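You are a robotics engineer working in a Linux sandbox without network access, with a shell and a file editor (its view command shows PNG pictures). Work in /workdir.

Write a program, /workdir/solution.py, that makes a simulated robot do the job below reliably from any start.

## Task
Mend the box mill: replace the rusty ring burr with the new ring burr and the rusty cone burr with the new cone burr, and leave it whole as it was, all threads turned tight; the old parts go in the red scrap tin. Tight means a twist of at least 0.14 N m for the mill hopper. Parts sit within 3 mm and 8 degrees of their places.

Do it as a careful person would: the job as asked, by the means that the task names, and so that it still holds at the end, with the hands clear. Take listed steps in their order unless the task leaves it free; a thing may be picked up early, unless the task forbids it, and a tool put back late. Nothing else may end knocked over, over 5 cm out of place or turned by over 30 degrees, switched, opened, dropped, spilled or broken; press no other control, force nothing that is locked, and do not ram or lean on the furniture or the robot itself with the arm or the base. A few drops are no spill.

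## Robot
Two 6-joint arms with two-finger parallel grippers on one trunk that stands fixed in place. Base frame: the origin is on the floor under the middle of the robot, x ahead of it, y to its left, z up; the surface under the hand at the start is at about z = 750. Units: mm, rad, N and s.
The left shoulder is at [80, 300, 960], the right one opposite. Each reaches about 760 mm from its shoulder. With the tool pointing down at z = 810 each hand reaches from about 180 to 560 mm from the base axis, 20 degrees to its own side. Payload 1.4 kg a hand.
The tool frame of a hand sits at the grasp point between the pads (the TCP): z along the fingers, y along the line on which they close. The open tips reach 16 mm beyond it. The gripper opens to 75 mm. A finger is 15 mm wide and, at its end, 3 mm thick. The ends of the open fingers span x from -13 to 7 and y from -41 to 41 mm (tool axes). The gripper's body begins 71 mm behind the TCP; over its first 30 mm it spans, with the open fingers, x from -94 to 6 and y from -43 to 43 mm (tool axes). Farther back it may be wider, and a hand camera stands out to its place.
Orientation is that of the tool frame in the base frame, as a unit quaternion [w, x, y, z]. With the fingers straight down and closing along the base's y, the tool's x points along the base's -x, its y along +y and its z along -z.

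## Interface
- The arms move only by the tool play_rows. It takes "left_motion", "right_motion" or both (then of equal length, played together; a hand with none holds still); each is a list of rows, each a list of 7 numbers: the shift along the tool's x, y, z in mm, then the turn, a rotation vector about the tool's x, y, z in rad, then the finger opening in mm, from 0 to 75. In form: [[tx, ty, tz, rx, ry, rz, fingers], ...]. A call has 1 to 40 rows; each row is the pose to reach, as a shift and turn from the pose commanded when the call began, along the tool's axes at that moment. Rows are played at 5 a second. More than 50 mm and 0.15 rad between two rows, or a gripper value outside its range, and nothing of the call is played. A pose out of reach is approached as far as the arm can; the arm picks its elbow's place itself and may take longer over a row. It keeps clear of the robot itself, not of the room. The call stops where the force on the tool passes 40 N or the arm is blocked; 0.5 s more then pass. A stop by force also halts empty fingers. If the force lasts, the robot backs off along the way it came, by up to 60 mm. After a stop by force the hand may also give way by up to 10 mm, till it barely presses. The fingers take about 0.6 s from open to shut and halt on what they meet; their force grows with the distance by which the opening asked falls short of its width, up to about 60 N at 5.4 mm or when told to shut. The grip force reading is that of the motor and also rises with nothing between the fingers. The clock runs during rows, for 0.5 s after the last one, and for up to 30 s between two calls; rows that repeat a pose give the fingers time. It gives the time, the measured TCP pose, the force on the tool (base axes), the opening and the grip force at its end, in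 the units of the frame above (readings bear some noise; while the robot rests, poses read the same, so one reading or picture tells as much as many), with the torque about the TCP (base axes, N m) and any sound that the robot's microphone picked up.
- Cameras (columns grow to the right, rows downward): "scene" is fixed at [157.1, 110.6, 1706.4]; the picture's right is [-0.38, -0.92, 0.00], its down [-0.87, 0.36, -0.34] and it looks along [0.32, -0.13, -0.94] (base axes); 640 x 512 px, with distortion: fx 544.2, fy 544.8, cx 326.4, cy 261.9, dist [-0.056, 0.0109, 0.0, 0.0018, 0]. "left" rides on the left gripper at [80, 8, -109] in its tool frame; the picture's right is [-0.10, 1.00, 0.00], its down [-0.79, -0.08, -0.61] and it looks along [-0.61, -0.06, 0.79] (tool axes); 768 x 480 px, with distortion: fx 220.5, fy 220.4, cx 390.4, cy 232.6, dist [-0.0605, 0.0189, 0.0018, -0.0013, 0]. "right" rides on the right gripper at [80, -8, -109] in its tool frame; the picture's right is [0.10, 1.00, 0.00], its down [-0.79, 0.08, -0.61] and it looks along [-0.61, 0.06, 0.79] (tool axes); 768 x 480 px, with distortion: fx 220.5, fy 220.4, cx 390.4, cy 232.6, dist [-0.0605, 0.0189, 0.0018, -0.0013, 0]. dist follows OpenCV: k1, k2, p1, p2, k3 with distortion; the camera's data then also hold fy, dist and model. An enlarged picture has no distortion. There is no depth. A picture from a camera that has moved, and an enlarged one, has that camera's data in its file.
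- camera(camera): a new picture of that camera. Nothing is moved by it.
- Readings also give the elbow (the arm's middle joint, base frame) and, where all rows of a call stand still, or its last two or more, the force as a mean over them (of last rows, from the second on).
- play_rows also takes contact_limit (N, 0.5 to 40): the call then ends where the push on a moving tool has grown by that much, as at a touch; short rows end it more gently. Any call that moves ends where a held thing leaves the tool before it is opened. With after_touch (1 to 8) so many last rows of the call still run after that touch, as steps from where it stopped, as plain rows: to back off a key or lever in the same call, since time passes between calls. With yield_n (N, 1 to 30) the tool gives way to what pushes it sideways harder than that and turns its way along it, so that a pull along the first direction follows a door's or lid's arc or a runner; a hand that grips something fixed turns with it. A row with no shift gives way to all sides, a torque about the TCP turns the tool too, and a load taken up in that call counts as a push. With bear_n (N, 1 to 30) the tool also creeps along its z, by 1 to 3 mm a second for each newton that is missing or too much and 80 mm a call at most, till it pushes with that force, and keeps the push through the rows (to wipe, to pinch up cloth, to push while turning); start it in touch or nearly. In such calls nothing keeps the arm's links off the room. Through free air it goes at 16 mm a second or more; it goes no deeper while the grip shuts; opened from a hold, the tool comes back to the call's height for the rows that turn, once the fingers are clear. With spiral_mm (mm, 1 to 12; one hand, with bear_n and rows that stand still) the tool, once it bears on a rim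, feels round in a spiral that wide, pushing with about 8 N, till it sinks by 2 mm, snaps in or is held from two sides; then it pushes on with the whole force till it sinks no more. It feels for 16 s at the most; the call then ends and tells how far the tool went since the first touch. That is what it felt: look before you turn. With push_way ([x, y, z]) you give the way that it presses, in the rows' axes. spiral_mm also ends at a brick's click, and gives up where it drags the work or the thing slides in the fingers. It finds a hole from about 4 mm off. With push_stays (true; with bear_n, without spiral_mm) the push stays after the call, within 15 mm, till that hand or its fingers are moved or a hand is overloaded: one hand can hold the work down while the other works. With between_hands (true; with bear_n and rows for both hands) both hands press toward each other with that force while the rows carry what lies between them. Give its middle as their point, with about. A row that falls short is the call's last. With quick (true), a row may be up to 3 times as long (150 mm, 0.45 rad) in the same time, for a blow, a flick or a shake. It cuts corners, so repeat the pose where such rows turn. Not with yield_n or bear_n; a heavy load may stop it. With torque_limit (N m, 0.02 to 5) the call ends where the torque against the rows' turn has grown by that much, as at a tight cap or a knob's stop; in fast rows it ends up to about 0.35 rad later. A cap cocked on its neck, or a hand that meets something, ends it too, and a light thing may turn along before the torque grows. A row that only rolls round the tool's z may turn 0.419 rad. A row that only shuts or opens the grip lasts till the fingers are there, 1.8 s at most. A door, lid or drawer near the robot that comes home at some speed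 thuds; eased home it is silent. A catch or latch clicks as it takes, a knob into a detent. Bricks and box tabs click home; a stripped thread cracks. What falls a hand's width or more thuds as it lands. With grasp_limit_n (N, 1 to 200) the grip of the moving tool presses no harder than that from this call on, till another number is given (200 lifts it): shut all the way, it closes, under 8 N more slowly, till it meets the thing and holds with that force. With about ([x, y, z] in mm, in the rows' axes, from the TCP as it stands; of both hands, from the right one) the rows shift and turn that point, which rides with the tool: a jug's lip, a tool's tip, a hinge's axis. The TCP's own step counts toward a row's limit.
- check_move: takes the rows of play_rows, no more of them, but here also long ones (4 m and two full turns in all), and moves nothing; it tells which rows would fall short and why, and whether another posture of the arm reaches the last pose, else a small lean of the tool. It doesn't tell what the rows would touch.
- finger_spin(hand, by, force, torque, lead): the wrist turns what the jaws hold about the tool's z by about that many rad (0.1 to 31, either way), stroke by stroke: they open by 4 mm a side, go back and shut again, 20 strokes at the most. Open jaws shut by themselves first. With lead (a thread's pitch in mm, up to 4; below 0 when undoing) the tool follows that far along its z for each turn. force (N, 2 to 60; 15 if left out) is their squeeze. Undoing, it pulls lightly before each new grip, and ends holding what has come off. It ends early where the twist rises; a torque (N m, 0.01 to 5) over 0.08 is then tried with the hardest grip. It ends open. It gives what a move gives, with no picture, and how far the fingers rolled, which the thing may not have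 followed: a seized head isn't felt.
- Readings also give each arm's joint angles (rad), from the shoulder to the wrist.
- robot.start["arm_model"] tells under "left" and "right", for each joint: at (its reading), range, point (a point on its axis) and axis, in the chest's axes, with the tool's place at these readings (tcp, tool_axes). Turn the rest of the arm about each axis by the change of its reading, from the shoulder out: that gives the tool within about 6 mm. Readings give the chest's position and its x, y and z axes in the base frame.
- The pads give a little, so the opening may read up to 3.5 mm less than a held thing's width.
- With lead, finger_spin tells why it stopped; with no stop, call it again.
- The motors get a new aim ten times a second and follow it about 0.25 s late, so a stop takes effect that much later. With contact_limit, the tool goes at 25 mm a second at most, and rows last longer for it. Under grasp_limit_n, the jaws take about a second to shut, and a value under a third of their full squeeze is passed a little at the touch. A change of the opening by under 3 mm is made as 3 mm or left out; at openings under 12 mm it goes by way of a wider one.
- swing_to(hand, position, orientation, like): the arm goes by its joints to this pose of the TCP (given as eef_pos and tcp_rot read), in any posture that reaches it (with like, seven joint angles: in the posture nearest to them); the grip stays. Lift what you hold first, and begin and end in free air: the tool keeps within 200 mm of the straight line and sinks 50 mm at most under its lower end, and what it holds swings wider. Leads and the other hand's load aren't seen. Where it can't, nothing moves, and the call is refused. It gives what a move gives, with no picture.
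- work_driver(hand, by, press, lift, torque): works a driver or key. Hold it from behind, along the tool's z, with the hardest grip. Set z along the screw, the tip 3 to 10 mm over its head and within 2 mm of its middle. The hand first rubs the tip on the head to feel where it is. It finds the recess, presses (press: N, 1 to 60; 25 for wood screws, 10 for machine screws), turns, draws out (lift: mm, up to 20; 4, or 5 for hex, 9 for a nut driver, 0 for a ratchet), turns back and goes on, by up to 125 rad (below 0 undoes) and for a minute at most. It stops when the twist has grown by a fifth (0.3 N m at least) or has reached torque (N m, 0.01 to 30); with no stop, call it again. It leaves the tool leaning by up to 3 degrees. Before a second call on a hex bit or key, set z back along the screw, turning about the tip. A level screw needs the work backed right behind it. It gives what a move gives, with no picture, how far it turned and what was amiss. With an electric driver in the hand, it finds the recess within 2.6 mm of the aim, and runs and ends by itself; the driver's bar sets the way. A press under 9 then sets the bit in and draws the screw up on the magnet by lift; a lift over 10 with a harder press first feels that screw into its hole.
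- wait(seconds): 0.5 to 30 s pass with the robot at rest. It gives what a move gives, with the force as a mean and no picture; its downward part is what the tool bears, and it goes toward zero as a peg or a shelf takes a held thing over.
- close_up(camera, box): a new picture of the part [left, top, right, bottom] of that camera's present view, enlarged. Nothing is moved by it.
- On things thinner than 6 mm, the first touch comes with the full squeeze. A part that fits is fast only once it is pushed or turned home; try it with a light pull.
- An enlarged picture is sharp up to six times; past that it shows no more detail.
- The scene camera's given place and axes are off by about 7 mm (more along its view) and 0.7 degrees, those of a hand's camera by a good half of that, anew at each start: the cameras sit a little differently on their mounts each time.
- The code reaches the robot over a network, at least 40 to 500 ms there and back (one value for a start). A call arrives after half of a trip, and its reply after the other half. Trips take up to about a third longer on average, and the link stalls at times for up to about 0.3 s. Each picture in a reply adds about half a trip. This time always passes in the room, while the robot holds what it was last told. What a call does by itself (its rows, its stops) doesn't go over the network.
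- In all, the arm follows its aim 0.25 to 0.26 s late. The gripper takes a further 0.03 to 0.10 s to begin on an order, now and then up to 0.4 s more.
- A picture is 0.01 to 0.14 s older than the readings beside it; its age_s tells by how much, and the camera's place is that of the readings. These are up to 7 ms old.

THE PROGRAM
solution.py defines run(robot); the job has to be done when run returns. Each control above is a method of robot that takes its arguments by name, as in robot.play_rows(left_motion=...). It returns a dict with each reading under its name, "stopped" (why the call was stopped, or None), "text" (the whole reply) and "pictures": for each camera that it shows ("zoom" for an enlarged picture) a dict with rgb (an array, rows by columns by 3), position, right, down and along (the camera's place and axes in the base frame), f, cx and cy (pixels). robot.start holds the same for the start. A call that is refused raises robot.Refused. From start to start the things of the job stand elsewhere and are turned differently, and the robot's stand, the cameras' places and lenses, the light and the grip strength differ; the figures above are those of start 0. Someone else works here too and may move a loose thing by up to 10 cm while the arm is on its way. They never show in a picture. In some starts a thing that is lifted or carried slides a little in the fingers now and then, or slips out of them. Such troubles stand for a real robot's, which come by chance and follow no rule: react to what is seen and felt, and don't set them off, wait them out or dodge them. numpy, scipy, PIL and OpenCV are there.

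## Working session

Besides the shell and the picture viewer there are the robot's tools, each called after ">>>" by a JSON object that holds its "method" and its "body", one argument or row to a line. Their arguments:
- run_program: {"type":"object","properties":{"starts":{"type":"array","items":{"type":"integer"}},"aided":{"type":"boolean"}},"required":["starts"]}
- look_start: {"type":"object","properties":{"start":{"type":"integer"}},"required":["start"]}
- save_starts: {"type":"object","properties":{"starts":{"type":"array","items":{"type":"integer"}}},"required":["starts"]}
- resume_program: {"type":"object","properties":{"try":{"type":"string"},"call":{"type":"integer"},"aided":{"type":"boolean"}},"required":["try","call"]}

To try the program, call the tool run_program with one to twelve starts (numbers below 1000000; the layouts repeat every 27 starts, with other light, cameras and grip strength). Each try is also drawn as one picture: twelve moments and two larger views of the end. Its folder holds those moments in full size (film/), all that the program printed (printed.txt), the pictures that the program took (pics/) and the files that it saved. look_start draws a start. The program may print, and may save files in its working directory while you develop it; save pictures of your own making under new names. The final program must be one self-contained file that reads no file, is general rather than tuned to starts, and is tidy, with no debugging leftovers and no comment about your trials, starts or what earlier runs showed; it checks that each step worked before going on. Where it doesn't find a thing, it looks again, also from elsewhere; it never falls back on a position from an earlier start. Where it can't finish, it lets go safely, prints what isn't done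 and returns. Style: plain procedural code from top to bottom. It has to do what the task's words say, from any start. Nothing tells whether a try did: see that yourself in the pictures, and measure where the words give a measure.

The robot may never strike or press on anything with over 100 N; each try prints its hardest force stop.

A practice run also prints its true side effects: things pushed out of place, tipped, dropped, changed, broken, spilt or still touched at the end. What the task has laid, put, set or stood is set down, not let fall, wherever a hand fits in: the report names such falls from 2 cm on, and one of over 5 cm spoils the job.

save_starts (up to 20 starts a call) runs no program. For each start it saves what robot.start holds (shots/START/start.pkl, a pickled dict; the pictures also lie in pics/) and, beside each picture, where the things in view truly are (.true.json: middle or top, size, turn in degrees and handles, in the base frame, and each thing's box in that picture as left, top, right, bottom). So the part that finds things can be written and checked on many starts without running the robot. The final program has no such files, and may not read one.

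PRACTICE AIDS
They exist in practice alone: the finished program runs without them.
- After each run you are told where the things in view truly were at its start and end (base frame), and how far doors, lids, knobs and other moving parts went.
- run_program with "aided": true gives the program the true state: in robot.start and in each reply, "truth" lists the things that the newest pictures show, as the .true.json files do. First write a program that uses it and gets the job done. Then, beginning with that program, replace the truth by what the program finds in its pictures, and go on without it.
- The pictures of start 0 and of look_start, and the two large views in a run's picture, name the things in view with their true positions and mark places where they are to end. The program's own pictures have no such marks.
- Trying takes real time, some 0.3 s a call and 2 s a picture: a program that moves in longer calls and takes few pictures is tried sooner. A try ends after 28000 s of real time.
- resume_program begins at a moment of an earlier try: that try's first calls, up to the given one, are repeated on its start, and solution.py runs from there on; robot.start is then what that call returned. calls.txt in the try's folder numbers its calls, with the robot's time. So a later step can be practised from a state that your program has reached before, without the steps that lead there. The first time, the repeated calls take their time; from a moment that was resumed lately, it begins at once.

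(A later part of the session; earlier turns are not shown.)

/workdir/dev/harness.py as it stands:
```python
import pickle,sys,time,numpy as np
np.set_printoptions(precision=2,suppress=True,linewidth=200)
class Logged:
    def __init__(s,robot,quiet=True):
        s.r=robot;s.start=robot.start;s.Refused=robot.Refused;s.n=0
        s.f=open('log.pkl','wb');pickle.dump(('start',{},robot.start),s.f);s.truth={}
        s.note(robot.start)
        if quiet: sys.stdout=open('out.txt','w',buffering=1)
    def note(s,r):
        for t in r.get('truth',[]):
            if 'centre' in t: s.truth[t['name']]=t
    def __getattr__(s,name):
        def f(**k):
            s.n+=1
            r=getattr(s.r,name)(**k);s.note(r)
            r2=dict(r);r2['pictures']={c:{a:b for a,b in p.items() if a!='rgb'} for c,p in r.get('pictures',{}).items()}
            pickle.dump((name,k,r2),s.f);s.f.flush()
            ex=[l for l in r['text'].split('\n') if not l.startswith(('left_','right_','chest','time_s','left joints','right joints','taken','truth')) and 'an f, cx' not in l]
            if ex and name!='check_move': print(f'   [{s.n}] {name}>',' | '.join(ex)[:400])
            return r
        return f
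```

```bash
cd /workdir; cat src/i_work.py
```

```text
# ---------------------------------------------------------------- moving parts

SQUEEZE = 55


def descend(hand, name, goal):
    """Lower the open fingers round a part and shut them."""
    glide(hand, goal, 10)
    if norm(gap(tool(hand), goal)[:3]) < 8:
        settle(hand, goal, 1)
        set_fingers(hand, 0, grasp_limit_n=SQUEEZE)
    if abs(opening(hand) - model(name)['width']) > 3:
        S['unsure'].add(name)
        raise Trouble('the fingers missed the %s' % name)


def let_go(hand, name):
    S['held'].pop(hand, None)
    set_fingers(hand, model(name)['gape'])
    glide(hand, shifted(tool(hand), HOVER * Z), 12)


def try_pull(hand):
    """Make sure by a light pull that the hopper is off its thread."""
    before = tool(hand)[1][2]
    glide(hand, shifted(tool(hand), 16 * Z), 4)
    dbg_truth('pulled %.1f' % (tool(hand)[1][2] - before), hand, 'hopper')
    if tool(hand)[1][2] < before + 5:
        glide(hand, shifted(tool(hand), -14 * Z), 4)
        let_go(hand, 'hopper')
        note_thread(THREAD - np.pi)
        raise Trouble('the hopper is not yet free')


def take(hand, name, grip):
    """Pick a part up and lift it clear."""
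    S['fingers'][hand] = float(model(name)['gape'])
    goal = chain(S['poses'][name], inverse(grip))
    up, closing = upward(goal[1]), goal[0][:, 1]
    back = HOVER * (up - (up @ closing) * closing)
    for _ in range(3):
        travel(hand, shifted(goal, back))
        sight(hand, 'mill' if on_spindle(name) else name, 26)
        aimed, goal = goal, chain(S['poses'][name], inverse(grip))
        if strain(hand, goal) == np.inf or tightness(hand, name)(shifted(goal, 2 * Z)) == np.inf:
            raise Trouble('the %s lies otherwise than it seemed' % name)
        if norm(gap(aimed, goal)[:3]) < 5:
            break
    rise = lift_for(name)
    descend(hand, name, goal)
    dbg_truth('shut', hand, name)
    S['held'][hand] = name, chain(inverse(tool(hand)), S['poses'][name])
    lifted = shifted(tool(hand), rise * up)
    if name == 'hopper' and on_spindle(name):
        try_pull(hand)
    glide(hand, lifted, 8)
    settle(hand, lifted, 2)
    see_held(hand)


def set_down(hand, name, pose, goal):
    """Stand the held part on the table or in the tin."""
    travel(hand, chain(shifted(pose, HOVER * Z), inverse(S['held'][hand][1])))
    if goal == 'tin':
        spot = chain(inverse(S['poses']['tin']), pose)
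        sight(hand, 'tin', 20)
        pose = chain(S['poses']['tin'], spot)
    see_held(hand)
    grip = S['held'][hand][1]
    down = chain(pose, inverse(grip))
    if strain(hand, down) == np.inf or tightness(hand, name, grip)(shifted(down, 2 * Z)) == np.inf:
        raise Trouble('there is no room for the %s as it is held' % name)
    glide(hand, shifted(down, 8 * Z), 10)
    settle(hand, shifted(down, 8 * Z), 1.5)
    glide(hand, shifted(down, -3 * Z), 3)
    dbg_truth('down', hand, name)
    if norm(gap(tool(hand), down)[:3]) > 14:
        raise Trouble('something is in the way of the %s' % name)
    let_go(hand, name)
    tilt = min(model(name)['tilts'], key=lambda tilt: abs(tilt * DEG - lean(pose))) * DEG
    R = rot((tilt - lean(pose)) * unit(np.cross(Z, pose[0][:, 2]))) @ pose[0]
    S['poses'][name] = resting(name, R, middle(name, pose) * [1, 1, 0] + (TABLE + 4 * (goal == 'tin')) * Z)
    sight(hand, name, 15)
    dbg_truth('left', hand, name)


def height_of(name):
    return in_mill(S['poses'][name])[1][2]


def on_axis(hand, R, height):
    """The tool's pose that holds its part on the mill's axis, turned by R and with its foot at this height."""
    return chain(chain(S['poses']['mill'], (R, height * Z)), inverse(S['held'][hand][1]))


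def thread_in(hand, name, R):
    """Lower the held part home; tells whether it went.  Short steps that all lead downward keep the sticky
    joints going one way, so that each step can put the aim right.  On a rim, light circling finds the way in."""
    mouth, home = model(name)['mouth'], model(name)['home']
    settle(hand, on_axis(hand, R, max(height_of(name), mouth + 15)), 1.5)
    glide(hand, on_axis(hand, R, mouth + 12), 10)
    sight(hand, 'mill', 5)
    see_held(hand)
    for above in (9, 6, 3.5, 1.5, -6):
        glide(hand, on_axis(hand, R, mouth + above), 2.5)
        if above < 4: dbg_truth('over', hand, name)
    if height_of(name) > mouth - 3:
        centre = on_axis(hand, R, height_of(name) - 1.5)
        follow(hand, [shifted(centre, min(1 + k / 6, 3.5) * level(k * np.pi / 4)) for k in range(20)] + [centre])
        dbg_truth('circled', hand, name)
    for _ in range(2):
        if home + 2 < height_of(name) < mouth - 3:
            glide(hand, on_axis(hand, R, home - 1.5), 6)
            dbg_truth('sunk', hand, name)
    return height_of(name) < home + 4


def fit_in(hand, name, pose):
    """Take the held part to its place in the mill, and let go of it there."""
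    R = in_mill(pose)[0]
    travel(hand, on_axis(hand, R, ALOFT))
    sight(hand, 'mill', 20)
    see_held(hand)
    if choose_place(hand, name, S['held'][hand][1], 'mill', hand)[1] is None:
        raise Trouble('the %s has shifted in the fingers' % name)
    S['heard'] = ''
    if not any(thread_in(hand, name, R) for _ in range(4)):
        raise Trouble('the %s does not go in' % name)
    if name == 'crank':
        snap_on(hand)
    let_go(hand, name)
    S['poses'][name] = chain(S['poses']['mill'], (R, model(name)['home'] * Z))
    sight(hand, 'mill', 5)
    sight(hand, name, 5)
    dbg_truth('left', hand, name)


def snap_on(hand):
    """Push the crank home, then ease off."""
    press(hand, 30, 12)
    for _ in range(3):
        dbg_truth('pressed', hand, 'crank')
        if 'snap' not in S['heard'] and follow(hand, line(tool(hand), shifted(tool(hand), -8 * Z), 3), contact_limit=20)['stopped']:
            break
    for _ in range(2):
        press(hand, 1, 10)


def arrived(name, aim):
    pose = S['poses'][name]
    if holder(name):
        return False
    if aim == 'tin':
        return outside('tin', middle(name)) < -5 and middle(name)[2] < TABLE + 32
    if aim == 'table':
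        return pose[1][2] < TABLE + 25 and lean(pose) < 10 * DEG and abs(span(S['worker'], pose[1]) - 345) < 135
    R, foot = in_mill(pose)
    if name == 'crank' and ('snap' not in S['heard'] or norm(rotvec(R @ S['crank turn'].T)) > 6 * DEG):
        return False
    return abs(foot - model(name)['home'] * Z).max() < 3 and lean((R, foot)) < 5 * DEG


def bring(name, aim):
    """Get a part to its aim, by way of the table where one grip or one hand won't do."""
    for _ in range(5):
        if name in S['unsure']:
            search(name)
        if arrived(name, aim):
            return
        if not holder(name):
            hand, grip, _, _ = plan(name, aim)
            take(hand, name, grip)
        hand, _, goal, pose = plan(name, aim)
        if goal == 'mill':
            fit_in(hand, name, pose)
        else:
            set_down(hand, name, pose, goal)
    raise Trouble('the %s does not get there' % name)


# ---------------------------------------------------------------- the hopper's thread

def circle_hopper(hand, angle, step=0.13, **options):
    """Swing the tool round the mill's axis, along the thread; gives how far it went and whether it was stopped."""
    start, foot = tool(hand), S['poses']['mill'][1]
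    poses = [shifted(turned(start, rot(a * Z), foot), a / (2 * np.pi) * PITCH * Z)
             for a in np.linspace(0, angle, int(abs(angle) / step) + 2)[1:]]
    stopped = follow(hand, poses, **options)['stopped']
    return angle / 2 + wrap(gap(start, tool(hand))[5] - angle / 2), stopped


def grip_hopper(hand, start, back):
    """Take the hopper at the start of a stroke: from afar, or by opening and swinging back."""
    if back:
        set_fingers(hand, 75)
        circle_hopper(hand, back)
        sight(hand, 'mill', 5)
    else:
        S['fingers'][hand] = 75.0
        for _ in range(2):
            travel(hand, shifted(chain(S['poses']['mill'], start), HOVER * Z))
            sight(hand, 'mill', 20)
    descend(hand, 'hopper', chain(S['poses']['mill'], start))


def note_thread(angle):
    S['thread'] = angle
    rise = np.clip(angle - THREAD, -THREAD, 0) / (2 * np.pi) * PITCH
    S['poses']['hopper'] = chain(S['poses']['mill'], shifted(IDENTITY, (MODELS['hopper']['home'] + rise) * Z))


def unscrew_hopper():
    """Turn the hopper a little farther than its thread is long."""
    hand, went = S['worker'], 0
    start, stroke = hopper_stroke(hand, 1)
    while S['thread'] < THREAD + 0.3:
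        grip_hopper(hand, start, -went)
        went, _ = circle_hopper(hand, np.clip(THREAD + 0.6 - S['thread'], 0.8, stroke))
        note_thread(S['thread'] + went)
        dbg_truth('turned', hand, 'hopper')
    let_go(hand, 'hopper')
    sight(hand, 'mill', 5)


def tighten_hopper():
    """Turn the hopper down until it twice withstands a twist well over the one asked for."""
    hand, went, stops = S['worker'], 0, 0
    start, stroke = hopper_stroke(hand, -1)
    while stops < 2:
        if S['thread'] < -np.pi:
            raise Trouble('the hopper does not get tight')
        grip_hopper(hand, start, went)
        went, mill = 0, S['poses']['mill']
        while stops < 2 and went < stroke - 0.35:
            far = S['thread'] > 1.2 and not stops
            angle = min(stroke - went, S['thread'] - 0.8 if far else 0.5)
            turn, stopped = circle_hopper(hand, -angle, 0.13 if far else 0.04, torque_limit=0.35)
            went, stops = went - turn, stops + 1 if stopped else 0
            note_thread(S['thread'] + turn)
            dbg_truth('turned %.2f %s' % (turn, stopped), hand, 'hopper')
            if not far:
                sight(hand, 'mill', 5)
                if abs(gap(mill, S['poses']['mill'])[5]) > 4 * DEG:
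                    stops = 2
    let_go(hand, 'hopper')
    sight(hand, 'mill', 5)
    sight(hand, 'hopper', 5)
    left = (in_mill(S['poses']['hopper'])[1][2] - MODELS['ring']['home']) / PITCH * 2 * np.pi
    dbg('left', left)
    if left > 0.55 * THREAD:
        note_thread(min(left, THREAD))
        raise Trouble('the hopper is stuck high on its thread')
    note_thread(0)
```

```bash
cd /workdir; cat src/j_run.py; cat solution.py
```

```text
# ---------------------------------------------------------------- the job

def begin(robot):
    S.clear()
    S.update(robot=robot, now=robot.start, busy='left', heard='', thread=0, held={}, poses={}, calibrated=[],
             unsure={*BIG, 'new ring', 'new cone'}, views={}, mount={}, offsets={}, fingers={})
    S['mount score'] = dict.fromkeys(SIDE, 0.4)
    for hand in SIDE:
        S['offsets'][hand], S['fingers'][hand] = np.zeros(6), 75.0
        S['views'][hand] = as_picture(robot.start['pictures'][hand])
        S['mount'][hand] = chain(inverse(tool(hand)), S['views'][hand]['pose'])


def get_ready():
    """Calibrate the hand that works on the mill and the one that fetches the spares."""
    S['worker'] = nearest_hand(middle('mill'), SIDE)
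    for name in ('mill', 'board'):
        hand = nearest_hand(middle(name), SIDE)
        if hand not in S['calibrated']:
            calibrate(hand, name)
    inspect('tin')
    S['poses'].update({'new ring': S['poses']['board'], 'new cone': S['poses']['board']})


def study_mill():
    """Note the parts in the mill, and which way its crank points."""
    hand = S['worker']
    look_at(hand, apply(S['poses']['mill'], 130 * Z), 110)
    sight(hand, 'mill', 20)
    hub = chain(S['poses']['mill'], shifted(IDENTITY, MODELS['crank']['home'] * Z))
    pic = close_up(hand, hub[1], 90, BIG)
    guesses = [(hub[0] @ rot(yaw * DEG * Z), hub[1]) for yaw in range(0, 360, 3)]
    score, pose = match(pic, crank_edges, guesses, 3, 0.8, (1.5, (0.5, 0.5, 3)))
    dbg_fit('study', 'crank', pic, score, hub, pose)
    if score < MODELS['crank']['sure']:
        raise Trouble('the crank is not to be seen')
    S['crank turn'] = rot(heading(in_mill(pose)[0][:, 0]) * Z)
    S['poses']['crank'] = hub[0] @ S['crank turn'], hub[1]
    for name in ('rusty ring', 'rusty cone'):
        S['poses'][name] = chain(S['poses']['mill'], shifted(IDENTITY, model(name)['home'] * Z))
    note_thread(0)


def remove_hopper():
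    if S['thread'] < THREAD:
        unscrew_hopper()
    bring('hopper', 'table')


def fit_hopper():
    if S['thread'] <= -np.pi:
        remove_hopper()
    if S['thread'] >= THREAD:
        bring('hopper', 'mill')
    tighten_hopper()


def withdraw():
    """After a mishap: open fingers that hold no load, and go straight up until all is clear."""
    hand = S['busy']
    if hand not in S['held'] and not S['fingers'][hand]:
        set_fingers(hand, min(opening(hand) + 22, 75))
    height = tool(hand)[1][2] + HOVER
    if 'mill' in S['poses'] and norm(in_mill(tool(hand))[1][:2]) < 70:
        height = TABLE + ALOFT + HOVER
    if tool(hand)[1][2] < TABLE + ALOFT + HOVER - 10:
        goal = raised(hand, tool(hand), height)
        glide(hand, goal, 10)
        settle(hand, goal, 3)


def persist(step, *arguments):
    """Try a step until it has worked, or too often; tells which."""
    for attempt in range(6):
        try:
            if attempt:
                withdraw()
            survey()
            step(*arguments)
            return True
        except Trouble as trouble:
            print('Trouble:', trouble)
    return False


def unload():
    """Set down whatever is still held."""
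    for hand, (name, grip) in list(S['held'].items()):
        _, _, goal, pose = plan(name, 'table')
        set_down(hand, name, pose, goal)


def stand_back():
    travel(S['busy'], parked(S['busy']))


JOB = (('find the things', get_ready),
       ('find the crank', study_mill),
       ('set the new ring burr ready', bring, 'new ring', 'table'),
       ('set the new cone burr ready', bring, 'new cone', 'table'),
       ('take the crank off', bring, 'crank', 'table'),
       ('take the hopper off', remove_hopper),
       ('put the rusty cone burr in the tin', bring, 'rusty cone', 'tin'),
       ('put the rusty ring burr in the tin', bring, 'rusty ring', 'tin'),
       ('fit the new ring burr', bring, 'new ring', 'mill'),
       ('fit the new cone burr', bring, 'new cone', 'mill'),
       ('screw the hopper on tight', fit_hopper),
       ('push the crank on', bring, 'crank', 'mill'))


def run(robot):
    begin(robot)
    for done, (_, *step) in enumerate(JOB):
        dbg('=====', _, S['now']['time_s'])
        if not persist(*step):
            print('Not done:', '; '.join(what for what, *_ in JOB[done:]))
            break
    else:
        print('The mill is mended and the old burrs are in the tin.')
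    S['unsure'].clear()
    persist(unload)
    persist(stand_back)
import sys; sys.path.insert(0,'/workdir/dev')
import core
from core import *
from harness import Logged
def trials(name,n):
    hand,grip,_,pose=plan(name,'mill') if name=='crank' else plan(name,'table')
    take(hand,name,grip)
    R=in_mill(choose_place(hand,name,S['held'][hand][1],'mill',hand)[1])[0]
    rng=np.random.default_rng(0)
    for k in range(n):
        travel(hand,shifted(on_axis(hand,R,ALOFT+10),np.r_[rng.normal(size=2)*20,0]))
        travel(hand,on_axis(hand,R,ALOFT))
        ok=thread_in(hand,name,R);dbg('TRIAL',name,k,ok)
        if k<n-1 or not ok:
            glide(hand,on_axis(hand,R,ALOFT+5),10);settle(hand,on_axis(hand,R,ALOFT),2)
    S['heard']=''
    if name=='crank': snap_on(hand)
    let_go(hand,name)
    S['poses'][name] = chain(S['poses']['mill'], (R, model(name)['home'] * Z))
def ready():
    S['worker']=nearest_hand(middle('mill'),SIDE);calibrate(S['worker'],'mill');inspect('tin')
def run(robot):
    begin(Logged(robot))
    for step in ((ready,),(study_mill,),(bring,'crank','table'),(remove_hopper,),(bring,'rusty cone','tin'),(trials,'rusty ring',7),(trials,'crank',5)):
        dbg('=====',step[1:]);persist(*step)
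```

```bash
cd /workdir; python3 dev/show.py 25 2 f | sed -n '/TRIAL rusty ring 2/,/crank., 5/p' | cut -c1-260; python3 dev/show.py 25 2 | tail -22 | cut -c1-220; python3 dev/show.py 25 3 | sed -n '/rusty ring., 7/,$p' | grep -v '^\[[0-9]*\] over' | cut -c1-220
```

```text
[149] TRIAL rusty ring 2 True
Trouble: the left arm finds no clear way
[151] PLAN rusty ring left -> table 1.12 slant 14 | from [517. 372. 957.] tilt 14 q [0.86 1.27 1.6 0.17] | to [378. 42. 777.] tilt 14 q [ 1.72 0.48 1.55 -0.05] lean 0
[151] travel left [517.44 372.43 996.88] rise 0 margin 30 rows 5
 [152] play_rows> heard: thud
[153] measure rusty ring 0.05 moved [-4.3 15.7 2.9 0. 0.1 -0. ] at [516.3 389.5 975.8]
Trouble: the rusty ring is not where it was
[153] PLAN rusty ring left -> table 1.12 slant 14 | from [ 518. 373. 1000.] tilt 15 q [0.53 1.51 1.6 0.17] | to [378. 42. 777.] tilt 14 q [ 1.72 0.48 1.55 -0.05] lean 0
Trouble: a pose is out of reach
[153] PLAN rusty ring left -> table 1.12 slant 14 | from [ 518. 373. 1000.] tilt 15 q [0.53 1.51 1.6 0.17] | to [378. 42. 777.] tilt 14 q [ 1.72 0.48 1.55 -0.05] lean 0
Trouble: a pose is out of reach
[153] PLAN rusty ring left -> table 1.12 slant 14 | from [ 518. 373. 1000.] tilt 15 q [0.53 1.51 1.6 0.17] | to [378. 42. 777.] tilt 14 q [ 1.72 0.48 1.55 -0.05] lean 0
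Trouble: a pose is out of reach
[153] PLAN rusty ring left -> table 1.12 slant 14 | from [ 518. 373. 1000.] tilt 15 q [0.53 1.51 1.6 0.17] | to [378. 42. 777.] tilt 14 q [ 1.72 0.48 1.55 -0.05] lean 0
Trouble: a pose is out of reach
[153] ===== ('crank', 5)
[193] over crank in mill [ 0.8 0.5 153.1] lean 0.1 | mill [523, 372, 826] y-118 | true [508, 342, 919] y-118 t1 F [-0.1, 0.2, -0.7] w 18.6
[194] over crank in mill [ -0.8 -0.5 141.9] lean 0.3 | mill [523, 372, 826] y-118 | true [506, 342, 908] y-118 t0 F [-5, -0.3, -1.6] w 18.6
[194] TRIAL crank 1 True
[205] over crank in mill [ -0.2 0.4 155.1] lean 0.1 | mill [523, 372, 826] y-118 | true [507, 341, 921] y-118 t1 F [3.3, 0.4, 0.7] w 18.6
[206] over crank in mill [ -0.9 -0.8 150.6] lean 0.3 | mill [523, 372, 826] y-118 | true [506, 341, 916] y-118 t1 F [-3.6, 0.3, -1.6] w 18.6
[207] over crank in mill [ -0.2 0.9 146.3] lean 0.3 | mill [523, 372, 826] y-118 | true [507, 342, 912] y-118 t1 F [2.1, 1.2, -0.3] w 18.6
[208] sunk crank in mill [ -0.2 0.6 142.2] lean 0.4 | mill [523, 372, 826] y-118 | true [507, 342, 908] y-118 t1 F [3.6, 1.2, 1.3] w 18.6
[208] TRIAL crank 2 True
[219] over crank in mill [ 0.3 -0.1 157.7] lean 0.2 | mill [523, 372, 826] y-118 | true [507, 340, 923] y-118 t0 F [-2.6, -1, -2] w 18.6
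[220] over crank in mill [ 1.2 0.3 151.5] lean 0.2 | mill [523, 372, 826] y-118 | true [508, 340, 917] y-118 t1 F [-5.6, -1.7, -2.5] w 18.6
[221] over crank in mill [ 1.3 0.1 151.4] lean 0.8 | mill [523, 372, 826] y-118 | true [508, 340, 917] y-118 t1 F [6.2, 1.6, 3.6] w 18.6
[222] circled crank in mill [ 1.3 -0.5 150.9] lean 0.4 | mill y-118 | true [508, 340, 917] y-118 t1 F [-10.1, -0.1, -1.4] w 18.6
[222] TRIAL crank 3 False
[233] over crank in mill [ -0.9 2.2 151.8] lean 0.5 | mill [523, 372, 826] y-118 | true [506, 343, 917] y-118 t0 F [-8.5, -2.5, -3.4] w 18.6
[234] over crank in mill [ 0.2 1.3 153.9] lean 0.2 | mill [523, 372, 826] y-118 | true [506, 343, 919] y-118 t0 F [1.9, 0.3, 0] w 18.6
[235] over crank in mill [ 0.4 -0.5 146.2] lean 0.1 | mill [523, 372, 826] y-118 | true [507, 342, 911] y-118 t1 F [1.8, 0.5, 0.1] w 18.6
[236] sunk crank in mill [ -0.3 -0.1 142.7] lean 0.2 | mill [523, 372, 826] y-118 | true [506, 342, 908] y-118 t1 F [-1.7, 0.4, -0.4] w 18.6
[236] TRIAL crank 4 True
 [237] play_rows> heard: snap
[237] pressed crank in mill [ 2. -0.3 136.3] lean 3.4 | mill y-118 | true [507, 342, 906] y-118 t0 F [-4.3, -0.7, 20.8] w 18.6
[237] pressed crank in mill [ 2. -0.3 136.3] lean 3.4 | mill y-118 | true [507, 342, 906] y-118 t0 F [-4.3, -0.7, 20.8] w 18.6
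[237] pressed crank in mill [ 2. -0.3 136.3] lean 3.4 | mill y-118 | true [507, 342, 906] y-118 t0 F [-4.3, -0.7, 20.8] w 18.6
[148] ===== ('rusty ring', 7)
[148] PLAN rusty ring left -> table 2.16 slant 25 | from [564. 182. 862.] tilt 25 | to [437. 263. 777.] tilt 25 lean 0
[169] sunk rusty ring in mill [ 0.1 1.1 84. ] lean 0.1 | mill [549, 174, 826] y-145 | true [549, 175, 845] y-146 t0 F [-8.9, 1.4, -1.9] w 39.6
[169] TRIAL rusty ring 0 True
[182] circled rusty ring in mill [ 2. -0.1 92.2] lean 0.7 | mill y-145 | true [550, 173, 853] y-146 t1 F [-3.4, 0.4, 0.1] w 39.6
[182] TRIAL rusty ring 1 False
[196] circled rusty ring in mill [ 0.2 1.9 85.9] lean 0.1 | mill y-145 | true [548, 175, 847] y-145 t0 F [-3.8, 1.5, -2.3] w 39.6
[196] TRIAL rusty ring 2 True
Trouble: the left arm finds no clear way
[198] PLAN rusty ring left -> table 1.06 slant 24 | from [563. 182. 960.] tilt 24 | to [436. 261. 778.] tilt 24 lean 0
Trouble: a pose is out of reach
[198] PLAN rusty ring left -> table 1.06 slant 24 | from [563. 182. 960.] tilt 24 | to [436. 261. 778.] tilt 24 lean 0
Trouble: a pose is out of reach
[198] PLAN rusty ring left -> table 1.06 slant 24 | from [563. 182. 960.] tilt 24 | to [436. 261. 778.] tilt 24 lean 0
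Trouble: a pose is out of reach
[198] PLAN rusty ring left -> table 1.06 slant 24 | from [563. 182. 960.] tilt 24 | to [436. 261. 778.] tilt 24 lean 0
Trouble: a pose is out of reach
[198] PLAN rusty ring left -> table 1.06 slant 24 | from [563. 182. 960.] tilt 24 | to [436. 261. 778.] tilt 24 lean 0
Trouble: a pose is out of reach
[198] ===== ('crank', 5)
[198] PLAN crank left -> mill 1.39 slant 25 | from [429. 116. 770.] tilt 25 | to [564. 181. 912.] tilt 25 lean 0
 [199] play_rows> heard: thud
Trouble: the rusty ring slipped from the fingers
[205] PLAN crank left -> mill 1.36 slant 25 | from [429. 117. 770.] tilt 25 | to [564. 181. 912.] tilt 25 lean 0
[223] circled crank in mill [ -1. -1. 143.1] lean 0.2 | mill y-145 | true [520, 155, 909] y-145 t1 F [-11.1, 2.7, -2.8] w 18.5
[224] sunk crank in mill [ -0.1 -0.2 143.1] lean 0.1 | mill [549, 174, 826] y-145 | true [521, 154, 909] y-145 t1 F [-1.9, 0.3, 0.2] w 18.5
[225] sunk crank in mill [ -0.2 -1.3 141.5] lean 0.1 | mill [549, 174, 826] y-145 | true [521, 154, 907] y-145 t0 F [11, -2.8, 3.3] w 18.5
[225] TRIAL crank 0 True
[239] sunk crank in mill [ -0.6 -0.5 141.1] lean 0.1 | mill [549, 174, 826] y-145 | true [521, 154, 907] y-145 t0 F [-5.9, 2, -0.7] w 18.5
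[239] TRIAL crank 1 True
[252] sunk crank in mill [ -0. -0.6 141.1] lean 0.2 | mill [549, 174, 826] y-145 | true [521, 154, 907] y-145 t0 F [-5.4, 1.7, 0.1] w 18.5
[252] TRIAL crank 2 True
[266] circled crank in mill [ -0.7 -0.4 145.2] lean 0.4 | mill y-145 | true [521, 154, 912] y-145 t0 F [-9.9, 2.9, -3.9] w 18.5
[267] sunk crank in mill [ -0.5 -1. 141.5] lean 0.1 | mill [549, 174, 826] y-145 | true [521, 154, 907] y-145 t0 F [11.1, -1.5, 1.7] w 18.5
[267] TRIAL crank 3 True
[279] sunk crank in mill [ -0.1 0.3 141.5] lean 0 | mill [549, 174, 826] y-145 | true [521, 154, 907] y-145 t0 F [6.1, -0.2, 1] w 18.5
[279] TRIAL crank 4 True
[280] pressed crank in mill [ 0.9 -1.1 138.9] lean 4.6 | mill y-145 | true [521, 154, 907] y-145 t0 F [-5.2, 1.2, 22.1] w 18.5
[281] pressed crank in mill [ 1. -0.8 138.7] lean 5.3 | mill y-145 | true [521, 154, 907] y-145 t0 F [-12.5, 2.3, 20.7] w 18.5
[282] pressed crank in mill [ 1.3 -0.8 138.3] lean 5.7 | mill y-145 | true [522, 154, 907] y-145 t0 F [-11.3, 3, 24.5] w 18.5
 [283] play_rows> heard: snap
```

```bash
cd /workdir; cat src/b_arm.py src/e_state.py src/f_room.py
```

```text
# ---------------------------------------------------------------- the arms

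DOWN = np.diag([-1.0, 1.0, -1.0])
WRIST = np.array([44.0, 0.0, 166.3])
SHOULDER = {hand: np.array([60.0, 300 * side, 960]) for hand, side in SIDE.items()}
LIMITS = np.array([[-2.58, -1.53, 0.45, -1.535, 0.04, -2.058], [2.58, 2.05, 3.05, 1.535, 3.10, 2.058]])


def linkage(hand, q):
    """The places of shoulder, elbow, forearm's end and wrist, and the axes there."""
    R = rot(-SIDE[hand] * q[0] * Z)
    points = [SHOULDER[hand] + 20 * R[:, 0]]
    for angle, link in ((q[1], (0, 0, 264)), (q[2] - np.pi / 2, (245, 0, 60)), (q[3] - np.pi / 2, (0, 0, -74))):
        R = R @ rot(angle * Y)
        points.append(points[-1] + R @ link)
    return points, R


def forward(hand, q):
    points, R = linkage(hand, q)
    R = R @ rot(SIDE[hand] * (q[4] - np.pi / 2) * X) @ rot(SIDE[hand] * q[5] * Z) @ DOWN
    return R, points[-1] + R @ WRIST


def joints_for(hand, pose):
    """The joint readings at which the tool truly has this pose, or these poses; NaN out of reach."""
    x, y, z = np.moveaxis(pose[1] - pose[0] @ WRIST - SHOULDER[hand], -1, 0)
    M, swing = np.moveaxis(pose[0] @ DOWN, (-2, -1), (0, 1)), np.arctan2(y, x)
    aside = [np.cos(swing) * M[1, k] - np.sin(swing) * M[0, k] for k in range(3)]
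    pitch = np.arctan2(np.cos(swing) * M[0, 2] + np.sin(swing) * M[1, 2], M[2, 2])
    out, up, fore = np.hypot(x, y) - 20 + 74 * np.sin(pitch), z + 74 * np.cos(pitch), np.hypot(245, 60)
    c = (out ** 2 + up ** 2 - 264 ** 2 - fore ** 2) / (2 * 264 * fore)
    bend = np.arccos(np.where(abs(c) < 1, c, np.nan))
    shoulder = np.arctan2(out, up) - np.arctan2(fore * np.sin(bend), 264 + fore * c)
    elbow, side = bend + np.arctan2(60, 245), SIDE[hand]
    q = [-side * swing, shoulder, elbow, pitch - shoulder - elbow + np.pi,
         np.pi / 2 - side * np.arcsin(np.clip(aside[2], -1, 1)), side * np.arctan2(aside[0], aside[1])]
    return np.stack(q, axis=-1) - S['offsets'][hand]


def slack(q):
    """How far the tightest joint is from its end."""
    return np.nan_to_num(np.minimum(q - LIMITS[0], LIMITS[1] - q).min(-1), nan=-1)


def strain(hand, pose):
    """How awkwardly the arm stands in this pose, or these poses; infinite if it can't get there."""
    q = joints_for(hand, pose)
    tilt = np.arccos(np.clip(-pose[0][..., 2, 2], -1, 1))
    cost = (0.1 / np.maximum(slack(q), 0.06)) ** 2 + 0.15 * q[..., 5] ** 2 + (tilt - 0.15) ** 2
    return np.where(slack(q) > 0.06, cost, np.inf)


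def bearing(hand, point):
    return heading(point - SHOULDER[hand])


def span(hand, points):
    return np.linalg.norm((points - SHOULDER[hand])[..., :2], axis=-1)


def pointing(yaw, tilt):
    """Fingers down, the camera behind them as seen along yaw, then tilted forward by tilt."""
    return rot(yaw * Z) @ rot(-tilt * Y) @ DOWN


def reading(hand, name):
    return np.array(S['now'][hand + '_' + name], float)


def joints(hand):
    return np.delete(reading(hand, 'joint angles'), 2)


def opening(hand):
    return float(reading(hand, 'grip_width'))


def tool(hand):
    """Where the tool truly is, as far as its joints' offsets are known."""
    q = joints(hand)
    return shifted(forward(hand, q + S['offsets'][hand]), reading(hand, 'eef_pos') - forward(hand, q)[1])


def act(control, **arguments):
    try:
        reply = getattr(S['robot'], control)(**arguments)
    except S['robot'].Refused as refusal:
        raise Trouble('the robot refused a move (%s)' % refusal)
    if 'left_eef_pos' in reply:
        S['now'] = reply
    S['heard'] += str(reply.get('heard') or '')
    return reply


def play(hand, moves, **options):
    """Play these shifts and turns, and keep track of what the hand holds."""
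    reply = act('play_rows', **{hand + '_motion': [[*map(float, move), S['fingers'][hand]] for move in moves]}, **options)
    if hand in S['held']:
        name, grip = S['held'][hand]
        S['poses'][name] = chain(tool(hand), grip)
        if opening(hand) < model(name)['width'] - 4:
            del S['held'][hand]
            S['unsure'].add(name)
            raise Trouble('the %s slipped from the fingers' % name)
    if reply['stopped'] and not options:
        raise Trouble('the %s arm was stopped (%s)' % (hand, reply['stopped']))
    return reply


def follow(hand, poses, **options):
    """Lead the tool through these poses; gives the reply of the last call."""
    for first in range(0, len(poses), 22):
        path = [joints_for(hand, pose) for pose in [tool(hand)] + poses[first:first + 22]]
        if np.isnan(path).any():
            raise Trouble('a pose is out of reach')
        here = inverse(forward(hand, path[0]))
        reply = play(hand, [gap(IDENTITY, chain(here, forward(hand, q))) for q in path[1:]], **options)
        if reply['stopped']:
            break
    return reply


def glide(hand, pose, mm=25.0):
    follow(hand, line(tool(hand), pose, mm))


def settle(hand, pose, within=0.7):
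    """The joints stick a little: ask again for most of what is missing."""
    for _ in range(3):
        miss = gap(tool(hand), pose)
        if norm(miss[:3] * [1, 1, 0.4]) < within and norm(miss[3:]) < DEG:
            break
        glide(hand, nudged(tool(hand), 0.8 * miss))


def set_fingers(hand, width, **options):
    S['fingers'][hand] = float(width)
    play(hand, np.zeros((2, 6)), **options)


def press(hand, force, rows, **options):
    """Bear straight down with this force."""
    return play(hand, np.zeros((rows, 6)), bear_n=force, push_way=(-tool(hand)[0][2]).tolist(), **options)


# ---------------------------------------------------------------- where things are

def middle(name, pose=None):
    return apply(pose or S['poses'][name], model(name)['middle'])


def holder(name):
    return next((hand for hand, (held, _) in S['held'].items() if held == name), None)


def outside(name, point):
    """How far the point is beyond the top of a big thing, seen from above."""
    return (abs(apply(inverse(S['poses'][name]), point)[:2]) - model(name)['top'][:2]).max()


def riders(name):
    """The parts that lie on or in this thing."""
    if name not in BIG or name not in S['poses']:
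        return []
    return [part for part, pose in S['poses'].items()
            if part not in BIG and not holder(part) and outside(name, pose[1]) < 0]


def in_mill(pose):
    return chain(inverse(S['poses']['mill']), pose)


def on_spindle(name):
    pose = in_mill(S['poses'][name])
    return norm(pose[1][:2]) < 15 and 82 < pose[1][2] < 155 and lean(pose) < 30 * DEG


def note(name, pose):
    """Take down where a thing has been seen; what lies on it or in it has gone along."""
    if name in BIG and name in S['poses']:
        old = S['poses'][name]
        turn = heading(pose[0][:, 0]) - heading(old[0][:, 0])
        pose = pose[0] @ rot((wrap(turn, model(name)['period'] * DEG) - turn) * Z), pose[1]
        for part in riders(name):
            S['poses'][part] = chain(pose, chain(inverse(old), S['poses'][part]))
    S['poses'][name] = pose
    S['unsure'].discard(name)


def solids_about(skip=(), margin=0.0):
    """The solids of all things at rest whose places are known."""
    return [placed(model(name)['solids'], pose, margin) for name, pose in S['poses'].items()
            if name not in skip and not holder(name) and (name in BIG or name not in S['unsure'])]


def levelled(pose):
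    return rot(heading(pose[0][:, 0]) * Z), pose[1] * [1, 1, 0] + TABLE * Z


def resting(name, R, point):
    """The part turned by R, with its middle over the point and its lowest corner at that height."""
    return R, point - R @ model(name)['middle'] * [1, 1, 0] - (model(name)['corners'] @ R[2]).min() * Z


def overturned(name, pose):
    return turned(pose, rot(np.pi * pose[0][:, 0]), middle(name, pose))


# ---------------------------------------------------------------- keeping clear

BODY = faces([block((-200, 178), (-478, 478), (815, 858))]
             + [drum(50, 850, 50, 1100) + [60, 300 * side, 0] for side in SIDE.values()])
TABLE_TOP = faces([block((-2000, 2000), (-2000, 2000), (0, TABLE))])
HOVER = 40  # the hand waits this far over its goal while it looks
ALOFT = 167  # with its foot at this height over the mill's, a part clears the spindle


def hand_balls(width):
    """The hand as balls (x, y, z, radius) in the tool frame; all but the fingertips have a margin."""
    balls = [(x, y, z, 17) for x in (-84, -57, -31, -4) for y in (-32, -11, 11, 32) for z in (-82, -94)]
    balls += [(-44, 0, -125, 36), (-44, 0, -160, 36), (10, 0, -135, 12), (35, 0, -130, 12), (60, 0, -125, 12), (88, 0, -119, 27)]
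    for z, back, thick in ((14.5, -7.5, 3), (12.5, -9.7, 3), (9, -12, 3.6), (4, -15.5, 4.6), (-2, -19.6, 6), (-10, -25, 8),
                           (-20, -32, 12), (-33, -43, 18), (-48, -62, 24), (-62, -88, 28)):
        front = 5.5 if z > 14 else 7
        for x in np.linspace(back + thick / 2, front - thick / 2, 5):
            balls += [(x, s * (width + thick) / 2, z, thick / 2) for s in (1, -1)]
    return np.array(balls, float)


def load_balls(name, grip):
    points = apply(grip, np.vstack([model(name)['corners'], np.zeros(3)]))
    return np.c_[points, np.zeros(len(points))]


def arm_balls(hand, pose, balls):
    """The balls of the hand in this pose, with those of forearm and wrist, in the base frame."""
    (_, elbow, fore, wrist), R = linkage(hand, joints_for(hand, pose))
    arm = np.vstack([np.linspace(elbow, fore, 6), wrist, wrist + 55 * R[:, 0]])
    return np.vstack([np.c_[apply(pose, balls[:, :3]), balls[:, 3]], np.c_[arm, np.full(len(arm), 44)]])


def fence(points, margin, slope=0.0):
    """A solid round these points, wider by the margin, and by the slope with height."""
    ways = np.array([level(k * np.pi / 7) for k in range(14)])
    return np.c_[ways - slope * Z, slope * TABLE - margin - (ways @ np.transpose(points)).max(1)][None]


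def obstacles(hand, skip=()):
    """The solids that this arm must keep out of; the first is the known room, which it must keep in."""
    other, = set(SIDE) - {hand}
    known = [S['poses'][name][1] for name in (*BIG, *skip) if name in S['poses']]
    known += [shoulder + 160 * level(swing) for shoulder in SHOULDER.values() for swing in (-0.7, 0, 0.7, np.pi)]
    idle = arm_balls(other, parked(other) if other == S['busy'] else tool(other), hand_balls(75))
    extent = np.c_[(idle[:, :3] - idle[:, 3:]).min(0), (idle[:, :3] + idle[:, 3:]).max(0)]
    return np.vstack([fence(known, 140, 0.3), TABLE_TOP, BODY, faces([block(*extent)]), *solids_about(skip)])


def clearances(hand, pose, balls, solids):
    balls = arm_balls(hand, pose, balls)
    away = distances(solids, balls[:, :3])
    away[0] *= -1
    return (away - balls[:, 3]).min(1)


def crowding(hand, pose, balls, solids):
    """How near the arm comes to things in this pose: zero in the open, infinite at a touch."""
    room = clearances(hand, pose, balls, solids)
    return (4 / room - 0.08).clip(min=0).sum() if room.min() > 1 else np.inf


def raised(hand, pose, height):
    """The pose lifted toward this height, and drawn in or out as far as the arm needs for that."""
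    outward = level(bearing(hand, pose[1]))
    steps = np.array([up * Z + out * outward for up in np.linspace(0, max(height - pose[1][2], 0), 8)
                      for out in range(-250, 110, 10)])
    cost = abs(steps @ outward) - 3 * steps[:, 2] + 10 * strain(hand, shifted(pose, steps)).clip(max=100)
    return shifted(pose, steps[cost.argmin()])


def route(hand, start, goal, height):
    """Up, across by the joints and down; a corner is given twice, or the arm would cut it."""
    first, last = raised(hand, start, height), raised(hand, goal, height)
    a, b = (joints_for(hand, pose) + S['offsets'][hand] for pose in (first, last))
    fine = [forward(hand, q) for q in np.linspace(a, b, 21)]
    steps = np.array([gap(*pair) for pair in zip(fine, fine[1:])]) / np.repeat([40, 0.13], 3)
    n = int(20 * np.linalg.norm(steps.reshape(-1, 3), axis=1).max()) + 1
    return line(start, first, 30) + [forward(hand, q) for q in np.linspace(a, b, n + 1)] + line(last, goal, 30)


def lookout(hand, swing=0.0, tilt=0.35):
    return pointing(swing, tilt), SHOULDER[hand] + 40 * Z + 290 * level(swing)


def parked(hand):
    return lookout(hand, 0.5 * SIDE[hand])


def travel(hand, goal):
    """Take the tool to the goal by the lowest way that keeps clear; the other arm first gets out of the way."""
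    if S['busy'] != hand:
        travel(S['busy'], parked(S['busy']))
        S['busy'] = hand
    start, solids = tool(hand), obstacles(hand)
    if norm(gap(start, goal) / np.repeat([5, 0.03], 3)) < 1:
        return
    if np.isnan([joints_for(hand, start), joints_for(hand, goal)]).any():
        raise Trouble('a pose is out of reach')
    balls = np.vstack([hand_balls(opening(hand)), hand_balls(max(S['fingers'][hand], opening(hand)))]
                      + [load_balls(*S['held'][hand]) for _ in S['held'].keys() & {hand}])
    ends = np.minimum(*(clearances(hand, pose, balls, solids) for pose in (start, goal)))
    for margin in (30, 14, 6, 1):
        for rise in range(0, 260, 25):
            poses = route(hand, start, goal, max(start[1][2], goal[1][2]) + rise)
            fine = (pose for a, b in zip([start] + poses, poses) for pose in line(a, b, 15, 0.07))
            if all(slack(joints_for(hand, pose)) > 0
                   and (clearances(hand, pose, balls, solids) > np.minimum(ends - 2, margin)).all() for pose in fine):
                dbg('travel', hand, goal[1], 'rise', rise, 'margin', margin, 'rows', len(poses))
                follow(hand, poses)
                return
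    raise Trouble('the %s arm finds no clear way' % hand)


def look_at(hand, point, away, yaw=0.0, tilt=0.2):
    """Go where the camera has a free view of the point: the fingers aim at it, as near to this attitude as may be."""
    ahead, solids = bearing(hand, point), obstacles(hand)
    balls = np.vstack([hand_balls(75)] + [load_balls(*S['held'][hand]) for _ in S['held'].keys() & {hand}])
    screens = [placed(BODY, IDENTITY, -12)] + [s for s in solids_about() if distances(s, point[None]).min() > 20]
    views = []
    for tip in np.arange(-50, 55, 5) * DEG:
        for turn in (0, -0.4, 0.4, -0.8, 0.8, -1.3, 1.3):
            R = rot(-tip * level(ahead + np.pi / 2)) @ pointing(ahead + yaw + turn, tilt)
            for more in (0, 30, 60, 100):
                pose = R, point - (away + more) * R[:, 2]
                views.append((6 * tip ** 2 + 2 * turn ** 2 + more / 60 + strain(hand, pose), pose))
    for cost, pose in sorted(views, key=lambda view: view[0]):
        if cost < np.inf and clearances(hand, pose, balls, solids).min() > 20:
            if not hidden(point[None], chain(pose, S['mount'][hand])[1], np.vstack(screens))[0]:
                if hand not in S['held']:
                    S['fingers'][hand] = 75.0
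                travel(hand, pose)
                return
    raise Trouble('the %s hand has no view of a place' % hand)
```

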